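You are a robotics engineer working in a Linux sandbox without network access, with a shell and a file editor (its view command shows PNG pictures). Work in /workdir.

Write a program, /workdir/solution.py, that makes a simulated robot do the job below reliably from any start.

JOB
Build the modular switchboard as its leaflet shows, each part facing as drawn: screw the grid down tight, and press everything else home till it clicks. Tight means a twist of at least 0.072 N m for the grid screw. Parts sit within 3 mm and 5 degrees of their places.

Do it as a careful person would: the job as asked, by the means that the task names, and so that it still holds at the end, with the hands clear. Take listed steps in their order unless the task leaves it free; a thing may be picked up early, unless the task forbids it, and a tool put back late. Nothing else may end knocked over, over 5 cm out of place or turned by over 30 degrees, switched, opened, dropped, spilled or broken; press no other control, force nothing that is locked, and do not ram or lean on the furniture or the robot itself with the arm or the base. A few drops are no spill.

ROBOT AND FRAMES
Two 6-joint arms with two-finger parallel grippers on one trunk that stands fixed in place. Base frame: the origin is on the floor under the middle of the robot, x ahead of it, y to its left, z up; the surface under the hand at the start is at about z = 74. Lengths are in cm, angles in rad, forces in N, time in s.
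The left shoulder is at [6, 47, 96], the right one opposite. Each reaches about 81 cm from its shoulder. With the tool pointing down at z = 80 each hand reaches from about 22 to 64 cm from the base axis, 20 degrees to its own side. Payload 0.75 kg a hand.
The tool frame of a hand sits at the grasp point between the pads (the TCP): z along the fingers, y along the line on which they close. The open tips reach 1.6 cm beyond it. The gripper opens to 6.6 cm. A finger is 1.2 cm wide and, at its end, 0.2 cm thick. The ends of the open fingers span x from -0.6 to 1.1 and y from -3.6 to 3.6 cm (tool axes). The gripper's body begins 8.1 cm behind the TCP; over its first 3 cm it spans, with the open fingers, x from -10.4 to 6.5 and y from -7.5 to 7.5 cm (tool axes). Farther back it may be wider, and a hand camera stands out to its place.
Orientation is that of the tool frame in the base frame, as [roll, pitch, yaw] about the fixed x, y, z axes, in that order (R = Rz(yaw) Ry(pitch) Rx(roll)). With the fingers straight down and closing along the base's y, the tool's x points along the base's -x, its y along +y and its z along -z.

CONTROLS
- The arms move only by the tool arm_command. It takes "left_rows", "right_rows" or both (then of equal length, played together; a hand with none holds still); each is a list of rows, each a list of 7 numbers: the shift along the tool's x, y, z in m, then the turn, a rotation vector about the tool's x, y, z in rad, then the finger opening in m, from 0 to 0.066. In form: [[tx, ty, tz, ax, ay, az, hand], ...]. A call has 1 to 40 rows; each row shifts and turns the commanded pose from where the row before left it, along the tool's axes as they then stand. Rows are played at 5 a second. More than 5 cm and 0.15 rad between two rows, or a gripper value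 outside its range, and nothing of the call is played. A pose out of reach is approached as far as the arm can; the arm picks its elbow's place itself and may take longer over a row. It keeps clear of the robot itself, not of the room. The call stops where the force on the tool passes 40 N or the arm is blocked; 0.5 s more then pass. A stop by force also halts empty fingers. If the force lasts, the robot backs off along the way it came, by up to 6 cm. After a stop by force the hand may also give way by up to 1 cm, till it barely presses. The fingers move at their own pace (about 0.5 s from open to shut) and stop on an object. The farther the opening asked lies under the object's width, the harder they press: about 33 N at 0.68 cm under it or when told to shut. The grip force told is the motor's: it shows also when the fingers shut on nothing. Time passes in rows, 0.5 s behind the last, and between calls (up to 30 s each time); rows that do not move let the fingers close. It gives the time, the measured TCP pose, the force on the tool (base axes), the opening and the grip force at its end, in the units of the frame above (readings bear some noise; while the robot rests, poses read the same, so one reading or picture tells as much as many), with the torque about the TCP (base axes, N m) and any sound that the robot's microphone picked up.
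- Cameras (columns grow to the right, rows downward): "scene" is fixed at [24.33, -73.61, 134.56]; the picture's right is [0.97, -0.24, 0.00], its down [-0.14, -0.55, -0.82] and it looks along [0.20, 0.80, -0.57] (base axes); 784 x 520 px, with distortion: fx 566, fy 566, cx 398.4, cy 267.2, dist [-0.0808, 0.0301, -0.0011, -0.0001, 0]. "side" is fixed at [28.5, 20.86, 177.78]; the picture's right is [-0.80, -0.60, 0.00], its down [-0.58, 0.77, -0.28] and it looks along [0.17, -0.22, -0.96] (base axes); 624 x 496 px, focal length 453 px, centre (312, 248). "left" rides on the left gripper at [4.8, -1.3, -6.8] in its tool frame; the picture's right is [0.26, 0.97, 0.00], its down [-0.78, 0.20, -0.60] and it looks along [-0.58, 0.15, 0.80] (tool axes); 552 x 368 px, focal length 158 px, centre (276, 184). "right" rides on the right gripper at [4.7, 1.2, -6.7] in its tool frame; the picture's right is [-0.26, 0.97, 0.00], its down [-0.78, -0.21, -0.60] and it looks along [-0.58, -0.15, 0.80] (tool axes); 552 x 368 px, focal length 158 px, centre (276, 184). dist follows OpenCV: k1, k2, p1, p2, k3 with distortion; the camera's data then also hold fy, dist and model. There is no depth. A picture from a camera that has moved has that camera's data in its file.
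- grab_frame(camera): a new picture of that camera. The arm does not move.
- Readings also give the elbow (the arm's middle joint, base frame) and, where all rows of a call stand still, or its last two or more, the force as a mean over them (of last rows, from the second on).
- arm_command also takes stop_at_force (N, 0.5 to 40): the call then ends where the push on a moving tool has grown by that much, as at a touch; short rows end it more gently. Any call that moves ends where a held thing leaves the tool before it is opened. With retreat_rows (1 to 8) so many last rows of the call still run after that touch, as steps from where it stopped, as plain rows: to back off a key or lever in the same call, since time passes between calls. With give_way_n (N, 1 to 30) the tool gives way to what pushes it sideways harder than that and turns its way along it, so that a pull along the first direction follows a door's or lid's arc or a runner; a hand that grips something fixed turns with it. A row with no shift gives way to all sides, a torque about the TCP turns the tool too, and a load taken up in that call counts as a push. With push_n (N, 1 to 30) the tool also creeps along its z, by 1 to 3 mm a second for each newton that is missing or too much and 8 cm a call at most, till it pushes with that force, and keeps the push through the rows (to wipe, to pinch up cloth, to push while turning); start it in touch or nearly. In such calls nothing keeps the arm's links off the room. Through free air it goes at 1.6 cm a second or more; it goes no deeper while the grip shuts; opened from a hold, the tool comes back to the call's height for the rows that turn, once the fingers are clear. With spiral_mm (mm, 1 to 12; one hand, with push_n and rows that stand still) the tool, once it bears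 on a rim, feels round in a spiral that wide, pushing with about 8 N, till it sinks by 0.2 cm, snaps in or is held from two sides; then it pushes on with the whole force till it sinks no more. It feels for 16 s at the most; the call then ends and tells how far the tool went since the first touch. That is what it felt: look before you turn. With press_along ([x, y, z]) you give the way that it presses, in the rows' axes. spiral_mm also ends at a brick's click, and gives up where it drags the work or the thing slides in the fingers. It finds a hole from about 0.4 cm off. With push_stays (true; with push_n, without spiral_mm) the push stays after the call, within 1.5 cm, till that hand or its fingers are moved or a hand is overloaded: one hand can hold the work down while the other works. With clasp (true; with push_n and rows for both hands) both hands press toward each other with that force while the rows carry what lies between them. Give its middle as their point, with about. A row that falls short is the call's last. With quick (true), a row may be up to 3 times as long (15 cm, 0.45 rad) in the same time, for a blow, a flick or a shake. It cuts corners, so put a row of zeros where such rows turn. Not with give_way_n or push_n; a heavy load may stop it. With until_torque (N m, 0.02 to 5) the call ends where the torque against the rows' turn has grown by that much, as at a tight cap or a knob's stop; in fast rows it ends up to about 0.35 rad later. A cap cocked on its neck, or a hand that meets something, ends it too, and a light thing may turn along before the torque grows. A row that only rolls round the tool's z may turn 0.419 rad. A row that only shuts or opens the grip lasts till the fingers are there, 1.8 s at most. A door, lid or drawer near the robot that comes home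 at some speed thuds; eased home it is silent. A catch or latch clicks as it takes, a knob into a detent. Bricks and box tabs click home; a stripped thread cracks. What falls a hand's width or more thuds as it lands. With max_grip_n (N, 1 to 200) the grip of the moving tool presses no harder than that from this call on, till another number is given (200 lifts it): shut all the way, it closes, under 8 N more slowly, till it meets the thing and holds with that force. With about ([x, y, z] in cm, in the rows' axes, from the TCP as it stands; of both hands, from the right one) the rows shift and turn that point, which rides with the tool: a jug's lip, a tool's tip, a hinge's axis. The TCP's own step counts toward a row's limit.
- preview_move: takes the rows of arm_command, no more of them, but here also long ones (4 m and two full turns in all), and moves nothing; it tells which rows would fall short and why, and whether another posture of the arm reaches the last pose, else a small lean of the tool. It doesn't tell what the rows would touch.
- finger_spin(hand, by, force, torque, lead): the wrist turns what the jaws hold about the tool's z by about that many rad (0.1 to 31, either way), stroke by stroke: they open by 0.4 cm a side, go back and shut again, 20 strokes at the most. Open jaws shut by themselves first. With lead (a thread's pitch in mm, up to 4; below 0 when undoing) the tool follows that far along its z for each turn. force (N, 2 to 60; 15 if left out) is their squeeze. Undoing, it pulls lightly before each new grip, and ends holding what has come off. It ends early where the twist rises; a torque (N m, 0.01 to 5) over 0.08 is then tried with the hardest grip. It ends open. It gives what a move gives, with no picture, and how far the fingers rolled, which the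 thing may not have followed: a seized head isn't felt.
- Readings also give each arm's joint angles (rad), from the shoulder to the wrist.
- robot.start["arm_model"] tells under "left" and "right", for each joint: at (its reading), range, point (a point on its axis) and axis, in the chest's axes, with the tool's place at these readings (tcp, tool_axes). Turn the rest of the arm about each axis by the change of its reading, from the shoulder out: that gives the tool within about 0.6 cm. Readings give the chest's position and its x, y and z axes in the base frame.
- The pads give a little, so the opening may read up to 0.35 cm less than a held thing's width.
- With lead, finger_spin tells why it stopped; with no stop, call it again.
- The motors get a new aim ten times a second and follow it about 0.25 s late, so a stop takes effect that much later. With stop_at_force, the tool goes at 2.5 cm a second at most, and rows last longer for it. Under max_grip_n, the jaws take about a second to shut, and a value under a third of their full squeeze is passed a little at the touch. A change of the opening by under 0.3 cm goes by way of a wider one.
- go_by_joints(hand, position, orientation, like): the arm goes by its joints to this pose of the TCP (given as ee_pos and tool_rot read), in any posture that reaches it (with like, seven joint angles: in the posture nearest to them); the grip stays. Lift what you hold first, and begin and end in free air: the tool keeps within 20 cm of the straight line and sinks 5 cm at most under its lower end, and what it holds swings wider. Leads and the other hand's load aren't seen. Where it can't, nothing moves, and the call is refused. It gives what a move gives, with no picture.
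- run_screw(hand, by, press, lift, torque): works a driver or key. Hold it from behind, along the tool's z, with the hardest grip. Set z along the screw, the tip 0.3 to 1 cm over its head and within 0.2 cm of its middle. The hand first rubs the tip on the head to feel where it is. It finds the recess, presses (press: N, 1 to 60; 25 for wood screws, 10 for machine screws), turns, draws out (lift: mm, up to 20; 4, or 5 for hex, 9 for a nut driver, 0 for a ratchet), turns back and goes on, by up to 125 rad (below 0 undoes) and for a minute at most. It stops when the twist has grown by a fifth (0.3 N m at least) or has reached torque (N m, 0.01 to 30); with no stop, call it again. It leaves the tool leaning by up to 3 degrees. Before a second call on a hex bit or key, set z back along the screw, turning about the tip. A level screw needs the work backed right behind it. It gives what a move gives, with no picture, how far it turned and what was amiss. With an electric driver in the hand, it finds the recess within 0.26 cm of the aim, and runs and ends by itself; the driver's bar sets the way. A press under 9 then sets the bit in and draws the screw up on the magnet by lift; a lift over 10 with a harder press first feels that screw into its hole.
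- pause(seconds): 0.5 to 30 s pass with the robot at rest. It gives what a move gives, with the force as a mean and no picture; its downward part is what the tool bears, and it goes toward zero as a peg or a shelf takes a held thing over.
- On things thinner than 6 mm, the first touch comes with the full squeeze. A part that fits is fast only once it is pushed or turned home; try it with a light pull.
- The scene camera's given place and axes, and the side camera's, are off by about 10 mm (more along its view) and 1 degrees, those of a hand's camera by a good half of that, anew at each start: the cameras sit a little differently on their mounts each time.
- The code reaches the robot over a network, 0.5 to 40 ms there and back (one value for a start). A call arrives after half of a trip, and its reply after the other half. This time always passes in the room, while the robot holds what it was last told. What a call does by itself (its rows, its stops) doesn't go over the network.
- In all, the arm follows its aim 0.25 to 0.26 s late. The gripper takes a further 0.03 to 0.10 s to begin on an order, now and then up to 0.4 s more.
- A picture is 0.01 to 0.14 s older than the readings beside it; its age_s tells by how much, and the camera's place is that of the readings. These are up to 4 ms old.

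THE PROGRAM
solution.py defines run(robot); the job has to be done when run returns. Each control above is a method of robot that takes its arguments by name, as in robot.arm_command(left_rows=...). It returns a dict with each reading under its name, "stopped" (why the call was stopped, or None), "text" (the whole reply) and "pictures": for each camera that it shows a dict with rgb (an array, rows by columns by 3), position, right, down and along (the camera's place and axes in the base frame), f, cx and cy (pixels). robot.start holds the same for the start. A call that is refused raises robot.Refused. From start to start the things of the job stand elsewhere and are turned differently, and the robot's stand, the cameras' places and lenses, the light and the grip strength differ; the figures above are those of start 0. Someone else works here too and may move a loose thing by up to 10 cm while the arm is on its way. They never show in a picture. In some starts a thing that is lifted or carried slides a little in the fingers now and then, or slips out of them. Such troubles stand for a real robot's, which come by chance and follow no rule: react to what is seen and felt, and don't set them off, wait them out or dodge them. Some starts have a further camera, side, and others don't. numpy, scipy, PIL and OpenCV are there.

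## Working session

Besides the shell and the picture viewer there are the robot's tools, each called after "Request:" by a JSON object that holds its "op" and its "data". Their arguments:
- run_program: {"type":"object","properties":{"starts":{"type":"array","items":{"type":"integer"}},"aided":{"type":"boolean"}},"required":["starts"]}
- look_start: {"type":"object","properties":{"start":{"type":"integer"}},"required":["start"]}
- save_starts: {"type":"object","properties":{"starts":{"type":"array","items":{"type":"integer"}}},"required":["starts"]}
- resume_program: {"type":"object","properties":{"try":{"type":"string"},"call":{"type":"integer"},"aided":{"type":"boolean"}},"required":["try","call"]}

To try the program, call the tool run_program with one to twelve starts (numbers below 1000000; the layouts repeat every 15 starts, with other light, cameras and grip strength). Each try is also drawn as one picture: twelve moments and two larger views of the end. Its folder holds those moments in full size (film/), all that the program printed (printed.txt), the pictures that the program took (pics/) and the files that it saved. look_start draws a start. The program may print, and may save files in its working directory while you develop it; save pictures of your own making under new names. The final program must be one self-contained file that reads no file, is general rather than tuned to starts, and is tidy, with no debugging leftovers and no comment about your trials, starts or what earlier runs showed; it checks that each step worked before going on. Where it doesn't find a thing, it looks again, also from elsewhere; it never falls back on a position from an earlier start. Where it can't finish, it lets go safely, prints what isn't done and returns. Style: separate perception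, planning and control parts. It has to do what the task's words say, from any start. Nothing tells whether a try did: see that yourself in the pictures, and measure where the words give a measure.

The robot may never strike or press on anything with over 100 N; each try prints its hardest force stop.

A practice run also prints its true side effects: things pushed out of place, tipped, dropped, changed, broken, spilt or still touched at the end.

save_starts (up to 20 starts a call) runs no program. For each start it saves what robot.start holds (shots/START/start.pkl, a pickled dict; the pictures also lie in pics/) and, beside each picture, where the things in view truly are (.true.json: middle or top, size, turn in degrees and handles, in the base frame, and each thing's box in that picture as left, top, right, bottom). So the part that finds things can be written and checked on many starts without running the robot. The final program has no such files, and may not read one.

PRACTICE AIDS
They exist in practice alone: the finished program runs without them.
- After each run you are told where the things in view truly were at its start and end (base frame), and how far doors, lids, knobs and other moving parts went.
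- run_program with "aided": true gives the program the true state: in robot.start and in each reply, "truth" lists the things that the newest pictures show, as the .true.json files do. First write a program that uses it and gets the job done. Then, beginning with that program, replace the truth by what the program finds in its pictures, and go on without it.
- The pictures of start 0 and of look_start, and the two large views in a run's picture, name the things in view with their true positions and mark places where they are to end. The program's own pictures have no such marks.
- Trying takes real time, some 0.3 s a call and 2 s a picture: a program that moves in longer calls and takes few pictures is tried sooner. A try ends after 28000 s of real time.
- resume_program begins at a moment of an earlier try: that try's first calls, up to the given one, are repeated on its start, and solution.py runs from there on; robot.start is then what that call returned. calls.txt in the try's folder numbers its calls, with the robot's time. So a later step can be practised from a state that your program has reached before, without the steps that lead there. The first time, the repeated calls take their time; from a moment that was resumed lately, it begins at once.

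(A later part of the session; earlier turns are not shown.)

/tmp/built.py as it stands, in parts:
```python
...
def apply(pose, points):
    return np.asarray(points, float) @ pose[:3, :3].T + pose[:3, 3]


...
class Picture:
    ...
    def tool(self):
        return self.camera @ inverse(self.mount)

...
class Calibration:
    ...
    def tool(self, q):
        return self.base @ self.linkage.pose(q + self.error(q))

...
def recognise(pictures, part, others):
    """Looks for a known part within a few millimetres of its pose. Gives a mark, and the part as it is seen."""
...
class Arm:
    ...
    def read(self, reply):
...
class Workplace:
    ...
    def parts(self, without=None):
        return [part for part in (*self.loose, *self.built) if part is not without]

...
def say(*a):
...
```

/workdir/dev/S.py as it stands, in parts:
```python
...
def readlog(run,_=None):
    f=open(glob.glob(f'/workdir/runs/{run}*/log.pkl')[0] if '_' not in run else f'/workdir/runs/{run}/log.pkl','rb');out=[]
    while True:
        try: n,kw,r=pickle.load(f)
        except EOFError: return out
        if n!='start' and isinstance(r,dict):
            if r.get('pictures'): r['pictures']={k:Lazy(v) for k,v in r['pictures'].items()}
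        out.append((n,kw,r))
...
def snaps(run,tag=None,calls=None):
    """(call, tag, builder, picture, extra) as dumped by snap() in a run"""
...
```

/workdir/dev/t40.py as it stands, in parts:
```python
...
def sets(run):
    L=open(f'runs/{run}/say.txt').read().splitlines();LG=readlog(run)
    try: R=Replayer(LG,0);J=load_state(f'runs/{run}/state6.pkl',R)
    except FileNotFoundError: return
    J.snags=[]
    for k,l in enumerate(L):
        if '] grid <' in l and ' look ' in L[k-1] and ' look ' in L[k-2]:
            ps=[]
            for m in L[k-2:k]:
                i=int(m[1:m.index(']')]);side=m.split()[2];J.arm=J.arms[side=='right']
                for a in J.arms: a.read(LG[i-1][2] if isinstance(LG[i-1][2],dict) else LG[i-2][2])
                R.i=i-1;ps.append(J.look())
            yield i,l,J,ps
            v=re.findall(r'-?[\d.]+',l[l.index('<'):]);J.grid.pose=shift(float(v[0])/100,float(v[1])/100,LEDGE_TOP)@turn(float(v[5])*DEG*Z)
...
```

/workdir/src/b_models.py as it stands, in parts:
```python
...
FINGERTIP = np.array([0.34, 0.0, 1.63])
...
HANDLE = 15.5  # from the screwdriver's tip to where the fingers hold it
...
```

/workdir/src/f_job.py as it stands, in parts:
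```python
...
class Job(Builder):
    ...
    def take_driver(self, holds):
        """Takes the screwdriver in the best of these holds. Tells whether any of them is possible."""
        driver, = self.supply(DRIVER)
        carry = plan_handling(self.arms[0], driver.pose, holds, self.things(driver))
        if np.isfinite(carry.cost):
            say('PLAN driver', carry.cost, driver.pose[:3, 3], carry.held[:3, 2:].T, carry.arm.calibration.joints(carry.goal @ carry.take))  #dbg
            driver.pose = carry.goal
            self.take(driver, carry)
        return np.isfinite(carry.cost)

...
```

View /workdir/v/a.png

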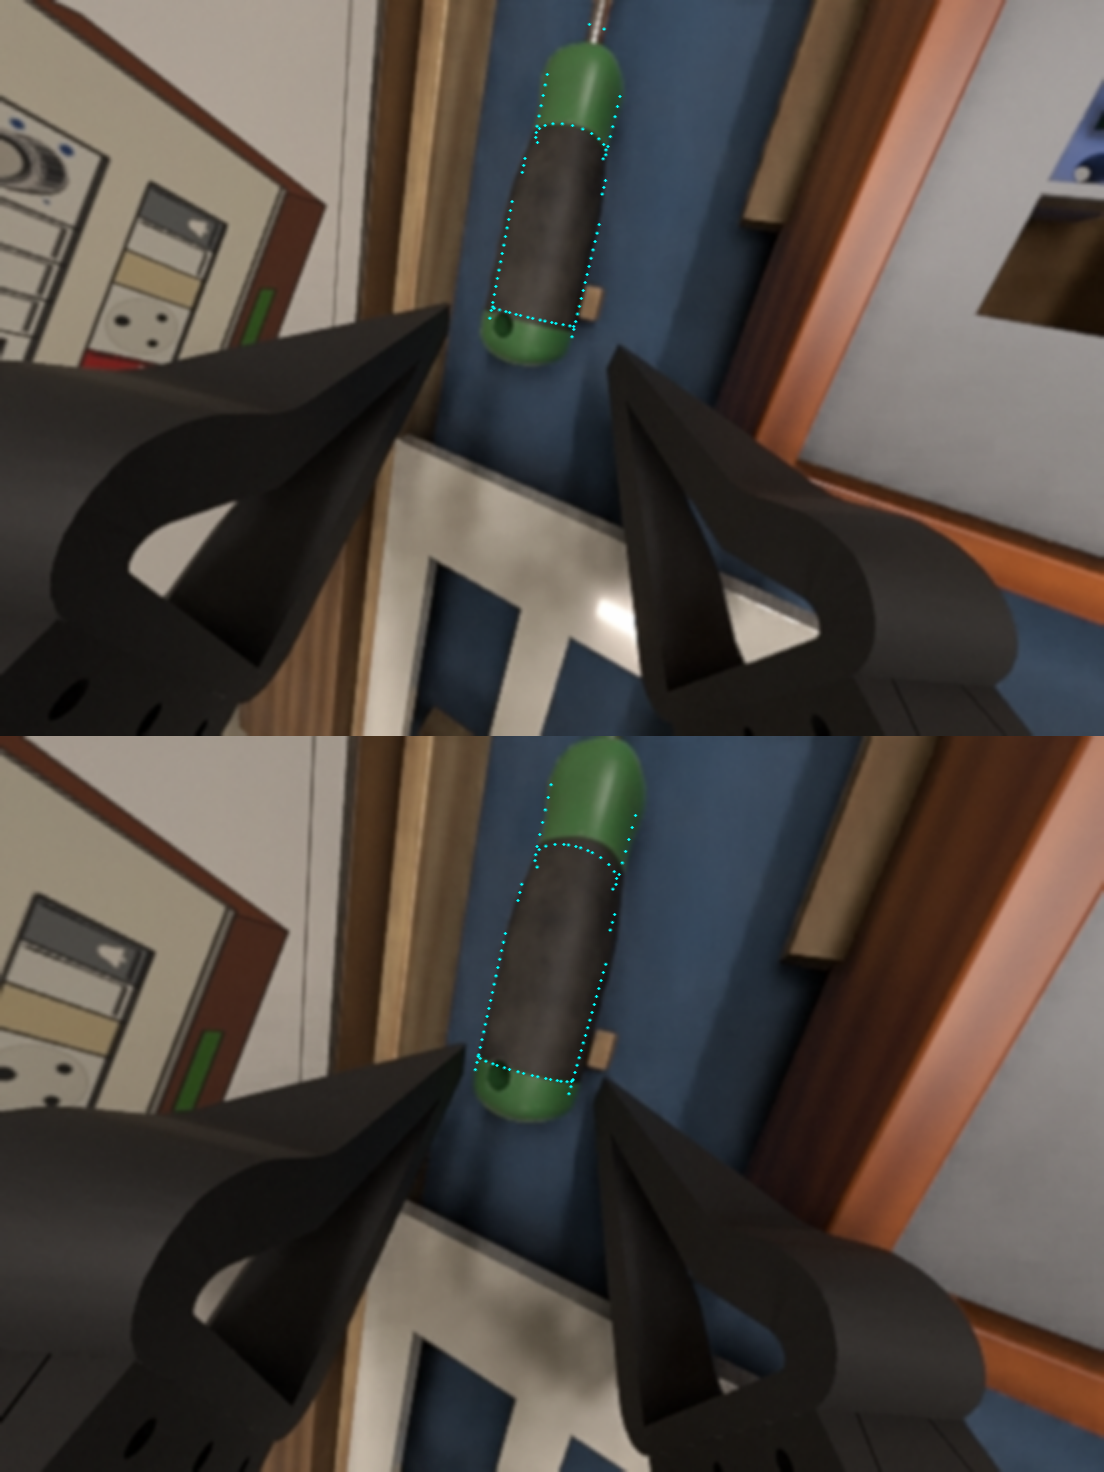

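```bash
cd /workdir && grep -n "^DRIVER_REST\|^PEGS\|^HOLDER\|^HANDLE\|^DRIVER\b\|^DRIVER_LYING\|^SNAG\|^FINGERTIP\|^PAD" -A1 src/b_models.py | cut -c1-200; grep -n "def hand_points" -B22 -A22 src/b_models.py; cat > /tmp/a.py <<'E'
from dev.S import *
import dev.S as S,re;S._SAY[0]=''
for run in sorted(glob.glob('runs/06[478]*')):
    run=run[5:]
    L=[(int(l[1:l.index(']')]),l[l.index(']')+2:].strip()) for l in open(f'runs/{run}/say.txt') if l[0]=='[']
    k=next((k for k,(i,l) in enumerate(L) if l.startswith('PLAN driver')),None)
    if k is None: continue
    at=next((i,l) for i,l in L[k:] if l.startswith('at '));c=[i for i,l in L[k:] if l.startswith('confirm') and i<at[0]][-1]
    if '15.84' in L[k][1] and not run.endswith('98'): 
        print(run,L[k][1][12:80],at[1]);continue
    LG=readlog(run)
    for i,t,J,p,x in snaps(run,'confirm',{c}):
        m,seen=recognise([p],x,[J.box,*J.parts(x)]);a=J.arm;a.read(LG[at[0]][2] if isinstance(LG[at[0]][2],dict) else LG[at[0]-1][2])
        tips=apply(a.tool,FINGERTIP+np.outer([-1,1],Y)*a.width/2)
        print(run,L[k][1][12:80],at[1],'\n    tips',tips.ravel(),'z',a.tool[:3,2],'handle',apply(seen.pose,(HANDLE+4)*Z))
E
python3 - < /tmp/a.py
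```

```text
150:DRIVER_REST = sum((block(0.3, 0.6, 0, 0.8, x, y) for x in (13.4, 17.2) for y in (-6.5, 8.07)), [])
151:HOLDER = block(1.0, 3.0, 0, HOLDER_FLOOR, 15.7, -30.4) + both(lambda s: block(0.3, 3.0, 0, 1.3, 15.7 + 0.7 * s, -30.4))
152:PEGS = sum((drum(0.25, FLOOR, FLOOR + 0.8, x, y) for x in (-BAR_X, BAR_X) for y in (-PEG_Y, PEG_Y)), [])
153-FITTINGS = Shape(solids=CHOCKS + RACKS + DRIVER_REST + HOLDER + PEGS)
--
160:SNAG = Shape(solids=drum(0.3, -1.5, 0.1))
161-STAND = Shape(solids=span((-30, 18.5), (-62, 62), (60, 83.5)))
--
164:FINGERTIP = np.array([0.34, 0.0, 1.63])
165:PAD = FINGERTIP - 0.5 * Z
166-FINGER_SECTIONS = np.array([  # z, x from, x to, y from and y to beyond the half opening; tool axes
--
327:HANDLE = 15.5  # from the screwdriver's tip to where the fingers hold it
328:DRIVER = Kind("screwdriver", Shape(
329-    circle(0.25, 1.55) + circle(1.25, 12.75) + circle(1.6, 18.75),
--
334:DRIVER_LYING = shift(z=1.45) @ turn(-87 * DEG * X) @ shift(z=-HANDLE)
335:DRIVER_RESTING = shift(15.3, HANDLE - 9.7) @ DRIVER_LYING
336-ROWS = {ROW_X: [AMBER, ROCKER, ROCKER, ROCKER, FAN], -ROW_X: [RED, SOCKET, BLANK, ROCKER, BELL]}
178-def finger_edges(opening, eye):
179-    """The straight edges that outline the fingers for a camera at the eye, in tool axes."""
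180-    edges = []
181-    for side, corners in zip((-1, 1), finger_corners(opening)):
182-        edges.append((corners[0, 3], corners[1, 3]))
183-        if opening / 2 - side * eye[1] > 0.9:
184-            edges += [(corners[0, 0], corners[4, 0]), (corners[0, 0], corners[0, 2])]
185-    return edges
186-
187-
188-def finger_sections(heights):
189-    return np.array([np.interp(-heights, -FINGER_SECTIONS[:, 0], column) for column in FINGER_SECTIONS.T])
190-
191-
192-def finger_distance(points, opening):
193-    """From points in tool axes to the nearer finger; below zero inside it."""
194-    _, x0, x1, y0, y1 = finger_sections(points[..., 2])
195-    x, y = points[..., 0], abs(points[..., 1]) - opening / 2
196-    gaps = np.stack([np.maximum(x0 - x, x - x1), np.maximum(y0 - y, y - y1), points[..., 2] - FINGERTIP[2]], -1)
197-    return length(np.maximum(gaps, 0)) + np.minimum(gaps.max(-1), 0)
198-
199-
200:def hand_points(opening, mount):
201-    """Points on the hand's surface in tool axes, and the room that each should have to spare."""
202-    sections = finger_sections(np.array([1.63, 1.2, 0.7, 0.1, -0.6, -1.3, -2.0, -2.8, -3.5, -4.5, -6.0])).T
203-    points = [lattice(np.linspace(x0, x1, 3), side * (opening / 2 + np.array([y0, y1])), [z])
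204-              for z, x0, x1, y0, y1 in sections for side in (-1, 1)]
205-    points += [lattice([-2.7, 0, 3], np.linspace(-1, 1, 7) * max(5.3, opening / 2 + 4.2), [-8.1, -11]),
206-               lattice([-3.5, 3.5], [-3.5, 3.5], [-15, -19, -23]),
207-               lattice([-10.4, -8, -6], [-2.3, 0, 2.3], [-9.5, -13.5]),
208-               mount[:3, 3] + lattice([-0.6, 0.6, 1.8], [-1.2, 0, 1.2], [0.5, -2])]
209-    points = np.concatenate(points)
210-    return points, np.interp(-points[:, 2], [-1, 4.5, 8], [0, 0.08, 0.7])
211-
212-
213-# Colours of level faces, as logarithms against the mat (lightness, red over blue, green over both), and their leeway.
214-WHITE = (0.95, 0.48, 0.00, 0.18, 0.09, 0.04)
215-CREAM = (0.83, 0.70, 0.05, 0.20, 0.10, 0.04)
216-SLATE = (0.79, 0.37, 0.00, 0.25, 0.10, 0.04)
217-STEEL = (0.50, 0.48, 0.00, 0.55, 0.14, 0.04)
218-GREY = (0.47, 0.45, 0.00, 0.27, 0.09, 0.04)
219-BLACK = (-0.35, 0.40, 0.00, 0.40, 0.20, 0.06)
220-CRIMSON = (0.05, 1.50, -0.44, 0.50, 0.60, 0.20)
221-ORANGE = (0.15, 2.10, 0.25, 0.40, 0.70, 0.25)
222-YELLOW = (0.74, 1.60, 0.47, 0.30, 0.45, 0.20)
064_start60 4.26 [15.26 -9.65 0.64] [[-0.91 0. -0.42] [17.74 0. 9.04]] [0.48 1.1 at <1 -2 16|0.1 0.1 -0.1> [-11.4 5.5 4.7] 
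    tips [17.58  9.19  2.25 13.89  9.38  0.38] z [ 0.4  -0.39 -0.83] handle [15.45  9.87  1.75]
064_start61 -9.2 [15.18 -9.72 0.65] [[-1. 0. -0.09] [15.78 0. 2.03]] [0.7 1.11 0 at <8 -13 41|-0.4 -0.4 0.0> [-3.8 3.4 13.8] 
    tips [17.74  5.49  1.5  13.73  5.51  0.39] z [ 0.27 -0.04 -0.96] handle [15.37  9.67  1.65]
064_start63 -6.98 [15.48 -9.7 0.66] [[-0.87 0. -0.5 ] [14.2 0. 8.58]] [0.5 1.14  at <1 -5 7|-0.2 0.0 -0.0> [-9.9 4.2 1.7] 
    tips [17.48  5.76  1.19 13.44  5.82  0.34] z [ 0.18 -0.46 -0.87] handle [15.28  9.81  1.8 ]
064_start68 4.86 [15.08 -9.69 0.8 ] [[-0.91 0. -0.42] [18.01 0. 9.17]] [0.49 1.1 at <5 -12 35|-0.1 -0.2 0.1> [-4. 1.1 7.4] 
    tips [17.75  9.3   2.36 14.17  9.46  0.52] z [ 0.4  -0.4  -0.82] handle [15.62  9.79  1.67]
067_start75 3.7 [15.44 -9.63 0.65] [[-0.87 0. -0.5 ] [17.23 0. 10.53]] [0.44 1.1 at <12 3 19|-0.2 0.0 0.3> [-3.7 2. 8.8] 
    tips [17.71  9.42  2.09 14.01  9.55  0.45] z [ 0.34 -0.47 -0.81] handle [15.44  9.85  1.77]
067_start77 -14.54 [15.46 -9.63 0.59] [[-1. 0. -0.09] [15.78 0. 1.73]] [0.61 1.0 at <-2 -2 10|-0.1 -0.1 0.3> [-2.8 3.6 1.5] 
    tips [17.47  5.69  0.59 13.35  5.7   0.15] z [ 0.11 -0.03 -0.99] handle [15.3   9.74  1.76]
067_start78 -6.87 [15.39 -9.58 0.66] [[-0.87 0. -0.5 ] [14.2 0. 8.58]] [0.49 1.1 at <1 -3 14|-0.1 -0.1 0.2> [13.8 -6.9 -4. ] 
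    tips [17.5   5.85  1.24 13.47  5.93  0.39] z [ 0.18 -0.46 -0.87] handle [15.32  9.9   1.78]
067_start79 -15.38 [15.35 -9.67 0.71] [[-1. 0. -0.09] [15.78 0. 1.73]] [0.61 1.0 at <-2 -1 -2|0.2 0.2 0.2> [-8. 5.8 2.6] 
    tips [17.47  5.61  0.41 13.37  5.65  0.  ] z [ 0.1  -0.03 -0.99] handle [15.35  9.68  1.68]
067_start82 -16.39 [15.37 -9.62 0.52] [[-1. 0. 0. ] [15.84 0. 0.38]] [0.44 0.87  at <4 3 1|0.2 -0.1 -0.1> [-4.7 2.8 1.2]
067_start83 4.7 [15.17 -9.64 0.76] [[-0.94 0. -0.34] [18.66 0. 7.6 ]] [0.53 1.15 at <-3 -21 28|0.1 -0.1 -0.1> [-6.2 2.4 4.3] 
    tips [17.38  9.4   2.34 13.73  9.49  0.47] z [ 0.43 -0.3  -0.85] handle [15.29  9.87  1.72]
067_start85 -8.77 [15.21 -9.67 0.6 ] [[-0.91 0. -0.42] [14.84 0. 7.34]] [0.65 1. at <8 -3 -0|-0.2 -0.1 -0.1> [8.8 -7.8 -4. ] 
    tips [17.58  5.87  1.01 13.53  5.97  0.14] z [ 0.19 -0.38 -0.91] handle [15.33  9.85  1.73]
067_start86 -15.54 [15.33 -9.65 0.48] [[-1. 0. -0.09] [15.78 0. 1.73]] [0.44 1.0 at <3 -1 1|-0.1 -0.1 0.2> [4.6 -0.9 0.9] 
    tips [17.37  5.84  0.5  13.3   5.86  0.06] z [ 0.11 -0.02 -0.99] handle [15.17  9.87  1.79]
067_start87 -15.87 [15.17 -9.69 0.6 ] [[-1. 0. -0.09] [15.78 0. 1.73]] [0.53 0.9 at <1 -3 17|-0.2 0.1 0.3> [2. -2.5 6.3] 
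    tips [17.49  5.71  0.64 13.43  5.72  0.21] z [ 0.1  -0.03 -0.99] handle [15.33  9.78  1.73]
067_start88 -15.0 [15.37 -9.69 0.56] [[-1. 0. -0.09] [15.78 0. 1.73]] [0.62 1.05 at <6 -13 5|-0.1 -0.1 0.1> [7.7 -6.5 6.9] 
    tips [17.57  5.64  0.48 13.49  5.66  0.05] z [ 0.11 -0.03 -0.99] handle [15.35  9.8   1.7 ]
067_start89 -5.44 [15.36 -9.69 0.68] [[-0.87 0. -0.5 ] [14.2 0. 8.78]] [0.53 1.1 at <8 -14 37|-0.4 -0.1 0.2> [7.8 -4.5 8.4] 
    tips [17.6   5.63  1.7  13.67  5.59  0.64] z [ 0.24 -0.46 -0.86] handle [15.29  9.64  1.7 ]
068_start100 -8.81 [15.44 -9.66 0.54] [[-0.91 0. -0.42] [14.84 0. 7.34]] [0.66 1. at <-2 -6 -4|-0.2 -0.0 -0.2> [10.6 -8.2 -3.4] 
    tips [17.41  5.84  0.94 13.42  5.96  0.1 ] z [ 0.18 -0.37 -0.91] handle [15.3   9.85  1.73]
068_start101 -15.96 [15.29 -9.7 0.75] [[-1. 0. -0.09] [15.78 0. 1.73]] [0.43 1.03 at <-3 -6 8|-0.1 -0.1 0.1> [-2.1 1. 3.8] 
    tips [17.49  5.67  0.63 13.42  5.7   0.19] z [ 0.11 -0.04 -0.99] handle [15.35  9.79  1.78]
068_start90 3.53 [15.34 -9.69 0.63] [[-0.87 0. -0.5 ] [17.23 0. 10.53]] [0.44 1. at <2 4 16|-0.0 -0.1 -0.2> [-0.1 1. 3.2] 
    tips [17.58  9.37  2.01 13.86  9.55  0.35] z [ 0.34 -0.47 -0.82] handle [15.41  9.82  1.71]
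068_start91 -9.3 [15.25 -9.66 0.7 ] [[-1. 0. -0.09] [15.78 0. 2.03]] [0.7 1.12 0 at <5 -2 18|0.0 -0.2 -0.0> [-8.7 7.4 5.3] 
    tips [17.72  5.62  1.33 13.73  5.74  0.25] z [ 0.26 -0.04 -0.96] handle [15.49  9.73  1.74]
068_start92 -14.59 [15.37 -9.68 0.67] [[-1. 0. -0.09] [15.78 0. 1.73]] [0.61 1.0 at <-6 -4 -0|-0.2 -0.0 -0.2> [2. -1.6 2.8] 
    tips [17.48  5.69  0.49 13.36  5.74  0.06] z [ 0.1  -0.03 -0.99] handle [15.36  9.78  1.76]
068_start93 -5.76 [15.17 -9.63 0.7 ] [[-0.91 0. -0.42] [14.84 0. 7.54]] [0.53 1. at <-2 3 3|-0.0 0.0 -0.1> [4.7 -1.8 2.8] 
    tips [17.44  6.03  1.38 13.48  6.09  0.32] z [ 0.23 -0.38 -0.9 ] handle [15.27  9.84  1.75]
068_start94 -15.16 [15.34 -9.69 0.63] [[-1. 0. -0.09] [15.78 0. 1.73]] [0.62 1.0 at <-3 -7 6|-0.2 0.3 0.3> [-9.5 7.2 1.3] 
    tips [17.47  5.64  0.49 13.36  5.66  0.08] z [ 0.1  -0.03 -0.99] handle [15.33  9.76  1.7 ]
068_start95 -15.25 [15.41 -9.69 0.69] [[-1. 0. -0.09] [15.78 0. 1.73]] [0.59 1.0 at <6 -5 6|-0.1 -0.2 -0.0> [-3.4 3.2 2.4] 
    tips [17.59  5.63  0.59 13.47  5.68  0.15] z [ 0.11 -0.03 -0.99] handle [15.36  9.74  1.78]
068_start96 -7.49 [15.42 -9.62 0.58] [[-0.91 0. -0.42] [14.84 0. 7.54]] [0.64 1. at <5 4 -6|0.0 -0.1 0.2> [2.6 -0.5 8.9] 
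    tips [17.52  6.1   1.16 13.49  6.1   0.3 ] z [ 0.19 -0.37 -0.91] handle [15.25  9.86  1.77]
068_start97 -15.91 [15.31 -9.69 0.57] [[-1. 0. 0. ] [15.84 0. 0.38]] [0.44 0.87  at <5 1 2|0.0 -0.3 0.1> [5.1 -2.6 5.7]
068_start98 3.83 [15.24 -9.69 0.67] [[-0.91 0. -0.42] [17.74 0. 9.04]] [0.5 1.15 at <-40 -32 81|0.3 0.5 -1.1> [-3. 3.2 2.3] 
    tips [17.46  8.9   2.93 13.45  9.15  0.92] z [ 0.39 -0.39 -0.83] handle [15.6   9.92  1.72]
```

```bash
cd /workdir && wc -l src/*.py && cat src/f_job.py | head -520
```

```text
   155 src/a_geometry.py
   408 src/b_models.py
   823 src/c_perception.py
   453 src/d_planning.py
   181 src/e_control.py
  1088 src/f_job.py
  3108 total
TIGHT = 2 * 0.072  # in N m: twice the twist that the job asks for, as the arm's own friction blurs the reading
THREAD = 43  # how far a screw may have to turn till its head bears on the grid
SLACK = 0.9  # how far a screw is turned back so that the grid can still be shifted under it
PECKS = ring(0, 0)[:2] + ring(0.1, 0, (0, 120, 240, 60, 180, 300)) + ring(0.2, 0, range(0, 360, 45))  # where to feel for a hole
HARDEST = 28  # in N: no part is pressed any harder
EMPTY = 0.15  # fingers that shut farther than this hold nothing
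SCREW_OPENING = 1.4  # any wider, and a finger would meet the box's wall
WIDE_PINCH = 2.6  # the opening over the wall, which takes in a screw that leans
PATIENCE = 2400  # in s: how long one step is tried before the job is given up


class Workplace:
    """Knows the things on the bench, and moves the hand cameras to find them."""

    LOW_AREAS = [((MAT_X[0], MAT_Y[0]), (MAT_X[1], MAT_Y[1]), 0), ((TABLE_FRONT, -42), (MAT_X[0], 42), TABLE_Z),
                 ((15, -33), (16.5, -28), HOLDER_FLOOR)]
    RACK_AREAS = [((MAT_X[0], 14), (MAT_X[1], MAT_Y[1]), RACK_TOP)]

    def __init__(self, robot):
        self.sounds = collections.Counter()
        self.clock, self.deadline = robot.start["clock"], np.inf
        self.dice = np.random.default_rng(0)  # makes a second try differ from the first
        self.arms = [Arm(robot, side, self.heed) for side in ("left", "right")]
        self.arm = None  # the one that is over the bench
        self.box, self.bench, self.fittings = Thing(BOX), Thing(BENCH), Thing(FITTINGS)
        self.seats = leaflet()
        self.loose, self.built = [], []
        self.bearing = shift()  # the work frame as the arm had to take it when it last had a free view of the box
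        self.keep_out = []  # the room that the other arm takes up while both are over the bench
        self.snags = []  # the room under fingertips that were held up on their way down to a part
        self.driver_home = None
        self.lost = []  # parts that are gone, in the poses in which they were last known to be

    def heed(self, reply):
        """Takes in the time, the sounds, and the readings of both arms, as the idle one creeps."""
        self.clock = reply["clock"]
        self.sounds.update((reply.get("heard") or "").replace(",", " ").split())
        for arm in self.arms:
            arm.read(reply)
        if reply.get("heard") or reply.get("stopped") or 'out of reach' in reply['text']: report(self.arm or arm, '  !')  #dbg

    def missing(self):
        kinds = [seat.kind for seat in self.seats if seat.part is None] + [DRIVER]
        for part in self.loose:
            kinds.remove(part.kind)
        return kinds

    def parts(self, without=None):
        return [part for part in (*self.loose, *self.built) if part is not without]

    def things(self, without=None):
        stand = Thing(STAND, (self.arm or self.arms[0]).calibration.base)
        return [self.box, self.bench, self.fittings, Thing(ROOM), stand, *self.keep_out, *self.snags, *self.parts(without)]

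    def scenery(self, without=None):
        """The things that show in a picture of the bench."""
        return [self.box, self.bench, self.fittings, *self.parts(without)]

    def travel(self, goal, avoid=()):
        self.arm.travel(goal, [*self.things(), Thing(CLUTTER), *avoid])

    def use(self, arm):
        """Makes this arm the working one; the other goes out of its way."""
        if self.arm not in (None, arm):
            self.travel(self.arm.rest)
        self.arm = arm
        return arm

    def look(self, learn=False):
        """A picture whose camera is placed by the box and the bench, as far as it shows them."""
        picture, calibration = self.arm.picture(), self.arm.calibration
        fit = hunt_camera(picture, calibration.doubt(picture.joints), [self.box, self.bench], self.parts())
        say('look', self.arm.side, fit.score, fit.found, fit.sought, dd(difference(fit.pose, picture.camera)))  #dbg
        if fit.found > 40 and fit.share > 0.6:
            picture.camera = fit.pose
            if learn and fit.share > 0.75:
                calibration.learn_view(picture.joints, fit.pose, fit.information)
        return picture

    def calibrate(self, arm):
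        """Learns how the camera sits on the hand, where the box stands, and how the joints' readings err."""
        calibration = self.use(arm).calibration = Calibration(arm.linkage, arm.calibration.given_mount)
        outward = np.sign(arm.linkage.shoulder[1])
        for y, pitch in ((38, 0.9), (30, 1.0), (44, 0.8)):
            arm.go(calibration.base @ shift(35, outward * y, 112) @ turn(-pitch * Y) @ FINGERS_DOWN)
            pictures = []
            for opening in (0.8, 3.5, WIDEST):
                arm.grip(opening, 4)
                pictures.append(arm.picture())
            fit = find_mount(pictures)
            say('mount', fit.found, fit.sought, dd(difference(fit.pose, calibration.given_mount)))  #dbg
            if fit.share > 0.8:
                break
        else:
            raise Failure("the camera does not show its fingers")
        calibration.learn_mount(fit.pose, fit.information)
        for x, y in [(38, 6), (35, -4), (40, 16), (33, 6)] + self.dice.uniform(-1.5, 1.5, (4, 2)):
            arm.go(within_reach(arm, calibration.base @ shift(x, y, 99) @ turn(-outward * 0.3 * X) @ FINGERS_DOWN))
            picture = arm.picture()
            fit = find_box(picture)
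            say('box', fit.found, fit.sought)  #dbg
            if fit.found > 120 and fit.share > 0.8:
                break
        else:
            raise Failure("the wall box is not to be seen")
        calibration.learn_view(picture.joints, fit.pose, fit.information)
        pictures = [picture]
        for x, y, distance, step in ((0, 0, 24, 0.7), (0, 0, 22, 0.9), (0, 0, 20, 1.2), (0, 0, 18, 1.5), (0, 0, 17, 2),
                                     (-4, 10, 20, 2), (0, 0, 16, 2), (-5, 18, 20, 2), (0, 0, 16, 2), (0, 0, 16, 2)):
            tools = viewpoints(arm, [x, outward * y, BOX_TOP], distance, [*self.things(), Thing(CLUTTER)])[::3]
            joints = calibration.joints(tools)
            near = length(joints - arm.q) < step
            if near.any():
                self.travel(tools[near][np.argmax([np.linalg.det(calibration.doubt(q)) for q in joints[near]])])
                pictures.append(self.look(learn=True))
        if calibration.revise(pictures, [self.box, self.bench]) < 0.83:
            raise Failure("the views of the wall box do not agree")
        return pictures[4:]

    def view(self, target, distance, learn=False, sides=(), across=None, avoid=()):
        """Takes a picture of the target, if either arm can: from above, or slanted by one of the given sides.

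        Where a line across is given, the picture's long side follows it.
        """
        for farther, arm in itertools.product((0, 1.5, 3, 5), sorted(self.arms, key=lambda arm: arm is not self.arm)):
            tools = viewpoints(arm, target, distance + farther, [*self.things(), Thing(CLUTTER), *avoid])
            if len(tools):
                cameras = tools @ arm.calibration.mount
                slants = unit(cameras[:, :3, 3] - target) * [1, 1, 0]
                askew = 2 * np.min([length(slants - side) for side in sides], 0) if sides else length(tools[:, :2, 2])
                if across is not None:
                    askew += 2 * length(np.cross(cameras[:, :3, 0], across))
                self.use(arm)
                self.travel(tools[np.argmin(length(arm.calibration.joints(tools) - arm.q) + 4 * askew)], avoid)
                return [self.look(learn)]
        return []

    def survey(self):
        """Calibrates both arms and finds the parts."""
        for arm in self.arms:
            arm.go(shift(z=4) @ arm.tool)
            arm.go(arm.rest)
        pictures = []
        for arm, ys in zip(self.arms, ((8, 21, 33), (-3, -15, -25, -35))):
            pictures += self.calibrate(arm)
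            for row, y in enumerate(ys):
                for x in ((-10, 2, 14) if y < -10 else (-8, 12))[::(-1) ** row]:
                    pictures += self.view([x, y, 2], 19, learn=True)
        mark, driver = recognise(pictures, Part(DRIVER, DRIVER_RESTING), [self.box])
        if mark > LIKELY + 0.1 and DRIVER in self.missing():
            self.adopt(driver)
        self.discover(pictures)
        for x, y in ((13, -10), (12, -34), (2, -19), (-9, -13), (-9, -31), (3, -37), (14, -21), (-12, -2), (11, 27), (-4, 27)):
            if any(kind.plate == (y > 0) for kind in self.missing()):
                pictures += self.view([x, y, 2], 22 if y > 0 else 15)
                self.discover(pictures, np.array([x, y]))
        for lead in self.spot(pictures, self.missing(), None, LIKELY):
            if part := self.identify(lead):
                self.adopt(part)

    def spot(self, pictures, kinds, around, least=SURE):
        """The parts of these kinds that the pictures show on level ground, anywhere or within 14 cm of a point."""
        found = []
        for big in (True, False):
            areas = self.LOW_AREAS[:1] + self.RACK_AREAS if big else self.LOW_AREAS
            if around is not None:
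                areas = [(np.maximum(low, around[:2] - 14), np.minimum(high, around[:2] + 14), z) for low, high, z in areas]
            areas = [area for area in areas if np.less(area[0], area[1]).all()]
            wanted = [kind for kind in kinds if (kind.shape.radius > 8) == big]
            found += find_parts(pictures, wanted, areas, self.scenery() + found, least)
        return found

    def adopt(self, part):
        say('found', part.kind.name, pp(part.pose), getattr(part, 'mark', ''), part.evidence)  #dbg
        self.loose.append(part)
        if part.kind is DRIVER and self.driver_home is None:
            self.driver_home = part.pose

    def discover(self, pictures, around=None):
        """Adds the missing parts that stand plainly on the bench."""
        for part in self.spot(pictures, self.missing(), around):
            self.adopt(part)

    def identify(self, lead):
        """Looks closely, from three sides, where a part seems to be. Gives it as it lies there, or None."""
        distance = 12.5 + 0.4 * length(lead.shape.high - lead.shape.low)
        sides = ring(0.55, 0, self.dice.uniform(0, 120) + np.array([0, 120, 240]))
        pictures = sum((self.view(lead.middle, distance, sides=[side], avoid=[lead]) for side in sides), [])
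        part = (verify_screw if lead.kind is SCREW else verify_part)(pictures, lead, self.scenery())
        say('identify', lead.kind.name, pp(lead.pose), part and pp(part.pose))  #dbg
        keep('id', lead, pictures, self)  #dbg
        return part

    def leads(self, pictures, part, around):
        """Poses near a point in which the pictures may show the lost part."""
        things = self.scenery()
        yield from self.spot(pictures, [part.kind], around, SURE - 0.2 * (part.kind is SCREW))
        marked = [recognise(pictures, part, things)] if length(part.middle - around) < 10 else []
        if part.kind is SCREW:
            marked += [(mark - 0.3, screw) for mark, screw in find_screws(pictures, around, 10, things)[:2]]
        else:
            marked.append(find_fallen(pictures, part.kind, around, 10, things))
        yield from (seen for mark, seen in marked if mark > LIKELY)

    def search(self, part, views=None):
        """Looks over the bench for a lost part, outwards from where it was. Tells whether it is found."""
        pictures, mirages, big = [], [np.full(3, np.inf)], part.shape.radius > 8
        heap = Thing(CLUTTER, shift(z=6)) if big else Thing(Shape(solids=block(BOX_X, BOX_Y, 0, BOX_TOP + 2.5)))
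        for (target, distance), side in zip(search_pattern(part.middle)[:views], itertools.cycle(ring(0.5, 0, (0, 120, 240)))):
            if part.kind not in self.missing() or self.clock > self.deadline:
                break
            self.arm.opening = WIDEST
            for picture in self.view(target, distance + 9 * big, sides=[side], avoid=[heap]):
                self.review(picture)
                pictures.append(picture)
            nearest = sorted(pictures, key=lambda picture: length(picture.eye - target))[:5]
            for lead in self.leads(nearest, part, target) if len(pictures) > 2 else ():
                if length(mirages[-12:] - lead.middle).min() > 0.7:
                    mirages.append(lead.middle)
                    if found := self.identify(lead):
                        self.adopt(found)
                        return True
        return False

    def lose(self, part):
        say('lost', part.kind.name, pp(part.pose))  #dbg
        self.loose.remove(part)
        self.lost.append(part)

    def supply(self, kind):
        """The loose parts of this kind. Whatever has gone astray is searched for first, as it may be in the way."""
        for _ in range(4):
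            if self.lost:
                self.search(self.lost.pop(0), views=8)
        self.lost.clear()
        if not any(part.kind is kind for part in self.loose) and not self.search(Part(kind, self.arm.tool)):
            raise Failure(f"the {kind.name} is nowhere to be seen")
        return [part for part in self.loose if part.kind is kind]

    def review(self, picture):
        """Forgets the loose parts that the picture would show plainly if they were still in their places."""
        for part in list(self.loose):
            tops = apply(part.pose, part.shape.corners())
            tops, others = tops[np.argsort(tops[:, 2])[4:]], [self.box, self.fittings, *self.parts(part)]
            plain = picture.shows(tops) & (length(tops - picture.eye) < 20) & ~picture.blocked(tops, others)
            if plain.all() and part.kind is not SCREW and recognise([picture], part, others)[0] < LIKELY:
                self.lose(part)

    def confirm(self, part, picture):
        """Updates a loose part from a close picture."""
        snap('confirm', self, part)  #dbg
        mark, seen = recognise([picture], part, [self.box, *self.parts(part)])
        say('confirm', part.kind.name, mark, *([dd(difference(seen.pose, part.pose)), seen.evidence] if seen else []))  #dbg
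        if mark < LIKELY - 0.14 * (part.kind is SCREW):  # glare may blot out half of a screw's head
            self.lose(part)
            raise Failure(f"the {part.kind.name} is not where it was")
        if part.kind in FACING_SIGNS:
            seen.evidence += part.evidence * np.sign(seen.pose[:3, 0] @ part.pose[:3, 0])
            seen.pose = seen.pose @ turn(np.pi * (seen.evidence < 0) * Z)
        part.pose, part.evidence = seen.pose, abs(seen.evidence)

    def inspect(self, part):
        """Looks at a rocker switch from its sides, which tells best which way it faces."""
        part.inspected, side = True, 0.75 * part.pose[:3, 1]
        for distance in (14, 12.5, 16):
            for picture in self.view(apply(part.pose, CAP_TOP * Z), distance, sides=(side, -side)):
                self.confirm(part, picture)
            if part.evidence > 8:
                return

    @property
    def grid(self):
        return next((part for part in self.built if part.kind is GRID), None)

    @property
    def grid_play(self):
        """How the grid is shifted and turned in the box."""
        return shift(*self.grid.pose[:2, 3]) @ turn(yaw_of(self.grid.pose) * Z) if self.grid else shift()

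    def landmarks(self, without):
        parts = [part for part in self.built if part is not without]
        modules = [part for part in parts if part.kind in MODULES]
        if len(modules) == len(MODULES):
            parts = [part for part in parts if part not in modules] + [Thing(FULL_ROWS, self.grid_play)]
        return [self.box, *parts]

    def sight_box(self, without=None):
        """A picture placed by the box and what is built into it, and the work frame as the arm has to take it."""
        picture, load = self.arm.picture(), self.arm.load
        expected, others = picture.camera, [part for part in self.parts() if part is without or part in self.loose]
        snap('box', self, without)  #dbg
        if load and load.kind is not SCREW:  # a screw cannot be told from the hole behind it
            self.check_hold(picture, over_slot=load.kind in MODULES)
        about_box = lever(picture.eye - BOX_TOP * Z)
        doubt = self.arm.calibration.doubt(picture.joints) + about_box @ spread(0.15, 0.15, 0, 0, 0, 0.01) @ about_box.T
        veiled = load and load.kind.plate
        if veiled:
            picture.camera = inverse(self.bearing) @ expected
            doubt = about_box @ spread(0.12, 0.12, 0.04, 0.001, 0.001, 0.001) @ about_box.T
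        fit = place_camera(picture, doubt, self.landmarks(without), others, load)
        self.fit = fit  #dbg
        picture.camera = fit.pose if fit.share > 0.5 else expected
        frame = expected @ inverse(picture.camera)
        self.bearing = self.bearing if veiled else frame
        return picture, frame

    def grid_offset(self, pictures):
        """How these pictures show the grid to be shifted and turned against the box's rim."""
        slots, screws = Thing(Shape(SLOT_EDGES), self.grid.pose), self.parts(self.grid)
        for picture in pictures:
            seen = locate_grid(picture, slots, spread(0.1, 0.1, 0.1, 0.01, 0.01, 0.01), screws)
            picture.camera = shift(z=LEDGE_TOP) @ inverse(seen) @ picture.camera
        rim = locate(pictures, Thing(RIM), spread(0.1, 0.1, 0.02, 1e-4, 1e-4, 0.01), (4, 3, 2, 2), screws)
        say('grid', dd(difference(inverse(rim.pose), shift())), rim.found, rim.sought, np.diag(rim.information)[:2] ** -0.5)  #dbg
        return difference(inverse(rim.pose), shift()) * [1, 1, 0, 0, 0, 1]

    def sight_grid(self):
        """Finds how the grid lies in the box from two pictures, one across it and one along it. Gives its offset."""
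        pictures = [picture for line in (X, Y) for picture in self.view(BOX_TOP * Z, 13, across=line)]
        if not pictures:
            raise Failure("no camera gets over the box")
        offset = self.grid_offset(pictures)
        self.grid.pose = nudged(shift(z=LEDGE_TOP), offset)
        return offset

    def check_hold(self, picture, over_slot=False):
        """Updates how the working hand holds its load. Over a slot, only a plain swing in the fingers is believed."""
        load = self.arm.load
        snap('hold', self)  #dbg
        fit, hold = locate_held(picture, load.shape, self.arm.holds)
        if over_slot:
            slid = locate_slid(picture, load.shape, self.arm.holds[0], self.built)
            fit, hold = slid if slid[0].score > fit.score - 0.15 else (fit, hold)
        self.hold = fit, difference(fit.pose, load.pose)  #dbg
        if self.arm.width > EMPTY and fit.share > 0.45:
            load.pose, self.arm.holds = fit.pose, [hold]
        elif load.kind is not SCREW or abs(self.arm.width - 0.8) > 0.1:  # glare may blot out a screw that is well held
            say('hold', self.arm.width, fit.found, fit.sought)  #dbg
            raise Failure(f"the {load.kind.name} does not sit in the fingers")


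class Builder(Workplace):
    """Takes the parts, puts them into their seats and makes them fast."""

    def place_of(self, seat):
        """The seat's pose; all that the grid bears follows its play."""
        return seat.pose if seat.kind in (GRID, SCREW) else self.grid_play @ seat.pose

    def sight_seat(self, seat):
        """The seat's pose as the working arm has to take it. A screw has to pass the grid's hole first."""
        picture, frame = self.sight_box(seat.part)
        if seat.kind is not SCREW:
            return frame @ self.place_of(seat)
        self.grid.pose = locate_grid(picture, self.grid, spread(0.1, 0.1, *[1e-3] * 3, 0.01), [self.box])
        return frame @ self.grid_play @ seat.pose

    def lift(self, height):
        self.arm.go(within_reach(self.arm, shift(z=height) @ self.arm.tool), 0.25)

    def back_off(self):
        self.arm.go(within_reach(self.arm, backed_off(self.arm.tool, 2.5)), 0.25)

    def take(self, part, carry):
        """Comes down over the part, looking at it on the way, and closes the fingers on it."""
        arm, planned, goal = self.use(carry.arm), part.pose, part.pose @ carry.take
        arm.opening = min(carry.opening + FINGER_GAP, WIDEST)
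        self.travel(within_reach(arm, backed_off(goal, max(2.4, 5 - apply(goal, PAD)[2]))))
        arm.opening = carry.opening
        for rise in (1.6, 0):
            picture = arm.picture()
            self.confirm(part, picture)
            self.review(picture)
            if part.kind.symmetry == ROUND:
                part.pose = part.pose @ turn(yaw_of(inverse(part.pose) @ planned) * Z)
            change = difference(part.pose, planned)
            if self.lost or length(change[:3]) > 1 or length(change[3:]) > 0.3:
                raise Failure(f"the {part.kind.name} or a part beside it lies otherwise than it seemed")
            goal = within_reach(arm, backed_off(part.pose @ carry.take, rise)) if rise else part.pose @ carry.take
            arm.go(goal, 0.2)
            arm.insist(goal)
        say('at', dd(difference(arm.tool, goal)), arm.force)  #dbg
        if length(difference(arm.tool, goal)[:3]) > 0.4:
            tips = apply(arm.tool, FINGERTIP + np.outer([-1, 1], Y) * (arm.width / 2 + 0.2))
            self.snags += [Thing(SNAG, shift(*tip)) for tip in tips]
            self.lose(part)
            raise Failure(f"something keeps the hand from the {part.kind.name}")
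        arm.grip(0, 5, max_grip_n=200)
        if not 0.88 * carry.width - 0.35 < arm.width < max(carry.opening - FINGER_GAP, carry.width) + 0.25:
            say('width', arm.width)  #dbg
            arm.grip(carry.opening)
            self.back_off()
            raise Failure(f"the fingers missed the {part.kind.name}")
        self.loose.remove(part)
        self.snags.clear()
        slip = apply(inverse(arm.tool) @ goal, PAD) - PAD
        arm.load, arm.purchase, part.pose = part, carry.held, shift(slip[0], 0, slip[2]) @ carry.held
        self.lift(1.6)
        unturned = difference(inverse(carry.take), carry.held)
        arm.holds = [nudged(part.pose, share * unturned) for share in np.linspace(0, 1, int(length(unturned[3:]) / 0.12) + 1)]
        self.check_hold(arm.picture())
        say('held', self.hold[0].found, self.hold[0].sought, dd(self.hold[1]), 'w', arm.width)  #dbg

    def let_go(self, pose):
        """Opens the fingers round the load, which then has this pose, and draws them off upwards."""
        arm, part = self.arm, self.arm.load
        for gap in (1.1, 0.8, 0.6, 0.45):
            room = clearance(hand_points(arm.width + gap, arm.calibration.mount), shift(z=0.3) @ arm.tool, self.things())
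            if room > (0.35 if gap > 1 else 0.05):
                break
        arm.grip(arm.width + gap, 4)
        arm.load, part.pose = None, pose
        self.back_off()
        return part

    def set_down(self, place, fall=0.0):
        """Stands the load on the mat, or lets it fall the last little way."""
        arm = self.arm
        self.travel(within_reach(arm, shift(z=fall + 1) @ place @ inverse(arm.load.pose)))
        self.check_hold(arm.picture())
        for rise in (0.3, -0.1):
            goal = within_reach(arm, shift(z=fall + rise) @ place @ inverse(arm.load.pose), PAD)
            arm.go(goal, 0.1)
            arm.settle(goal, learn=rise > 0)
        say('set down', dd(difference(arm.tool @ arm.load.pose, place)), arm.force)  #dbg
        self.loose.append(self.let_go(place))

    def align(self, seat, twist, rise, tolerance, tries):
        """Brings the load over its seat by sight, turned or shifted by the twist. Gives that pose as the arm has to take it."""
        arm, radius = self.arm, length(seat.kind.shape.high[:2])
        for left in reversed(range(tries)):
            target = self.sight_seat(seat) @ twist
            if seat.kind.symmetry == ROUND:
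                arm.load.pose = arm.load.pose @ turn(yaw_of(inverse(arm.tool @ arm.load.pose) @ target) * Z)
            tool = shift(z=rise) @ target @ inverse(arm.load.pose)
            if np.isinf(strain(arm, tool)):
                tool = within_reach(arm, tool, arm.load.pose[:3, 3])
            goal = tool @ arm.load.pose
            room = clearance(hand_points(arm.width, arm.calibration.mount), shift(z=seat.release - rise) @ tool, self.things())
            leans = np.isinf(strain(arm, tool, 0.4)) or tilt_of(goal) * radius > 0.3 + rise - seat.entry
            if leans or room < -0.6 or arm.slide > 0.42:
                say('turned', room, arm.slide, pp(tool @ FINGERS_DOWN), pp(goal))  #dbg
                raise Failure(f"the {seat.kind.name} has shifted in the fingers")

            def miss():
                step = difference(arm.tool @ arm.load.pose, goal)
                return max(abs(step[:2]).max() + 0.7 * radius * abs(step[5]), abs(step[2]) / 4, length(step[3:5]) * min(radius, 2))

            say('align', rise, miss(), dd(difference(arm.tool @ arm.load.pose, goal)), 'box', self.fit.found, self.fit.sought, pp(target), 'hold', self.hold[0].found, self.hold[0].sought, dd(self.hold[1]), arm.slide)  #dbg
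            if miss() < tolerance:
                break
            for _ in range(4):
                arm.settle(tool)
                if miss() < 0.8 * tolerance:
                    break
        return target

    def lower(self, target, rise, pace):
        """Lowers the load to this height over the target. Gives the height that it has got to."""
        arm = self.arm
        arm.go(shift(z=rise) @ target @ inverse(arm.load.pose), pace)
        say('lower', rise, dd(difference(arm.tool @ arm.load.pose, target)), arm.force)  #dbg
        return self.height_over(target)

    def height_over(self, target):
        return (self.arm.tool @ self.arm.load.pose)[2, 3] - target[2, 3]

    def sight_tip(self, tool):
        """Looks at the held screw against the mat, near this tool pose, and so finds which way it leans in the fingers."""
        arm, screw = self.arm, self.arm.load
        self.travel(plan_backdrop(arm, tool, self.things()))
        picture = arm.picture()
        self.check_hold(picture)
        tip = locate_tip(picture, Thing(screw.shape, picture.tool @ screw.pose))
        if tip is None: say('no tip', locate_tip.mark)  #dbg
        if tip is not None:
            tip, head = apply(inverse(picture.tool), tip), apply(screw.pose, SCREW.shape.high * Z) * [1, 0, 1]
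            say('tip', locate_tip.mark, tip - screw.pose[:3, 3], tip - arm.purchase[:3, 3], arm.tool[:3, 3] - tool[:3, 3])  #dbg
            screw.pose = nudged(screw.pose, np.r_[tip - screw.pose[:3, 3], np.cross(screw.pose[:3, 2], unit(head - tip))])

    def dab(self, target, heights):
        """Aims the load at one height after the other till it lags behind. Gives the height that it has got to."""
        arm = self.arm
        for height in heights:
            arm.settle(shift(z=height) @ target @ inverse(arm.load.pose), learn=False)
            say('dab', height, dd(difference(arm.tool @ arm.load.pose, target)))  #dbg
            if self.height_over(target) > height + 0.24:
                break
        return self.height_over(target)

    def gauge(self, seat, target):
        """Touches the grid beside its hole with the screw, which tells how far from the camera the tip is."""
        arm = self.arm
        self.dab(shift(0.8) @ target, seat.entry + np.r_[0.7, np.arange(0.3, -0.8, -0.15)])
        excess = self.height_over(self.sight_seat(seat)) - seat.entry
        ray = arm.load.pose[:3, 3] - arm.calibration.mount[:3, 3]
        arm.load.pose = shift(*-excess * ray / (arm.tool[2, :3] @ ray)) @ arm.load.pose
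        say('gauge', excess)  #dbg
        arm.settle(shift(z=0.35) @ arm.tool, learn=False)

    def peck(self, target, rim, hover, spots):
        """Tries a screw's tip at spots round the target. Tells whether it has sunk into a hole with a rim this high."""
        arm = self.arm
        for spot in spots:
            above = shift(*spot + (rim + hover) * Z) @ target
            for _ in range(5):
                if length(difference(arm.tool @ arm.load.pose, above)[:3] * [1, 1, 0.3]) > 0.05:
                    arm.settle(above @ inverse(arm.load.pose))
            say('above', spot[:2] + np.zeros(2), dd(difference(arm.tool @ arm.load.pose, above)))  #dbg
            if self.dab(shift(*spot) @ target, rim - np.array([0.05, 0.22, 0.36])) < rim - 0.18:
                return True
        return False

    def plant(self, seat, goal):
        """Feels a screw through the grid's hole and into the mouth of the box's thread."""
        arm, ledge = self.arm, LEDGE_TOP - SCREW_FOOT
        for spots in (PECKS[:5], PECKS[:8], PECKS, PECKS, PECKS):
            clear = within_reach(arm, shift(z=seat.entry + 2) @ goal @ inverse(arm.purchase))
            self.sight_tip(clear)
            self.travel(clear)
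            self.gauge(seat, self.align(seat, shift(), seat.entry + 0.9, 0.15, 2))
```

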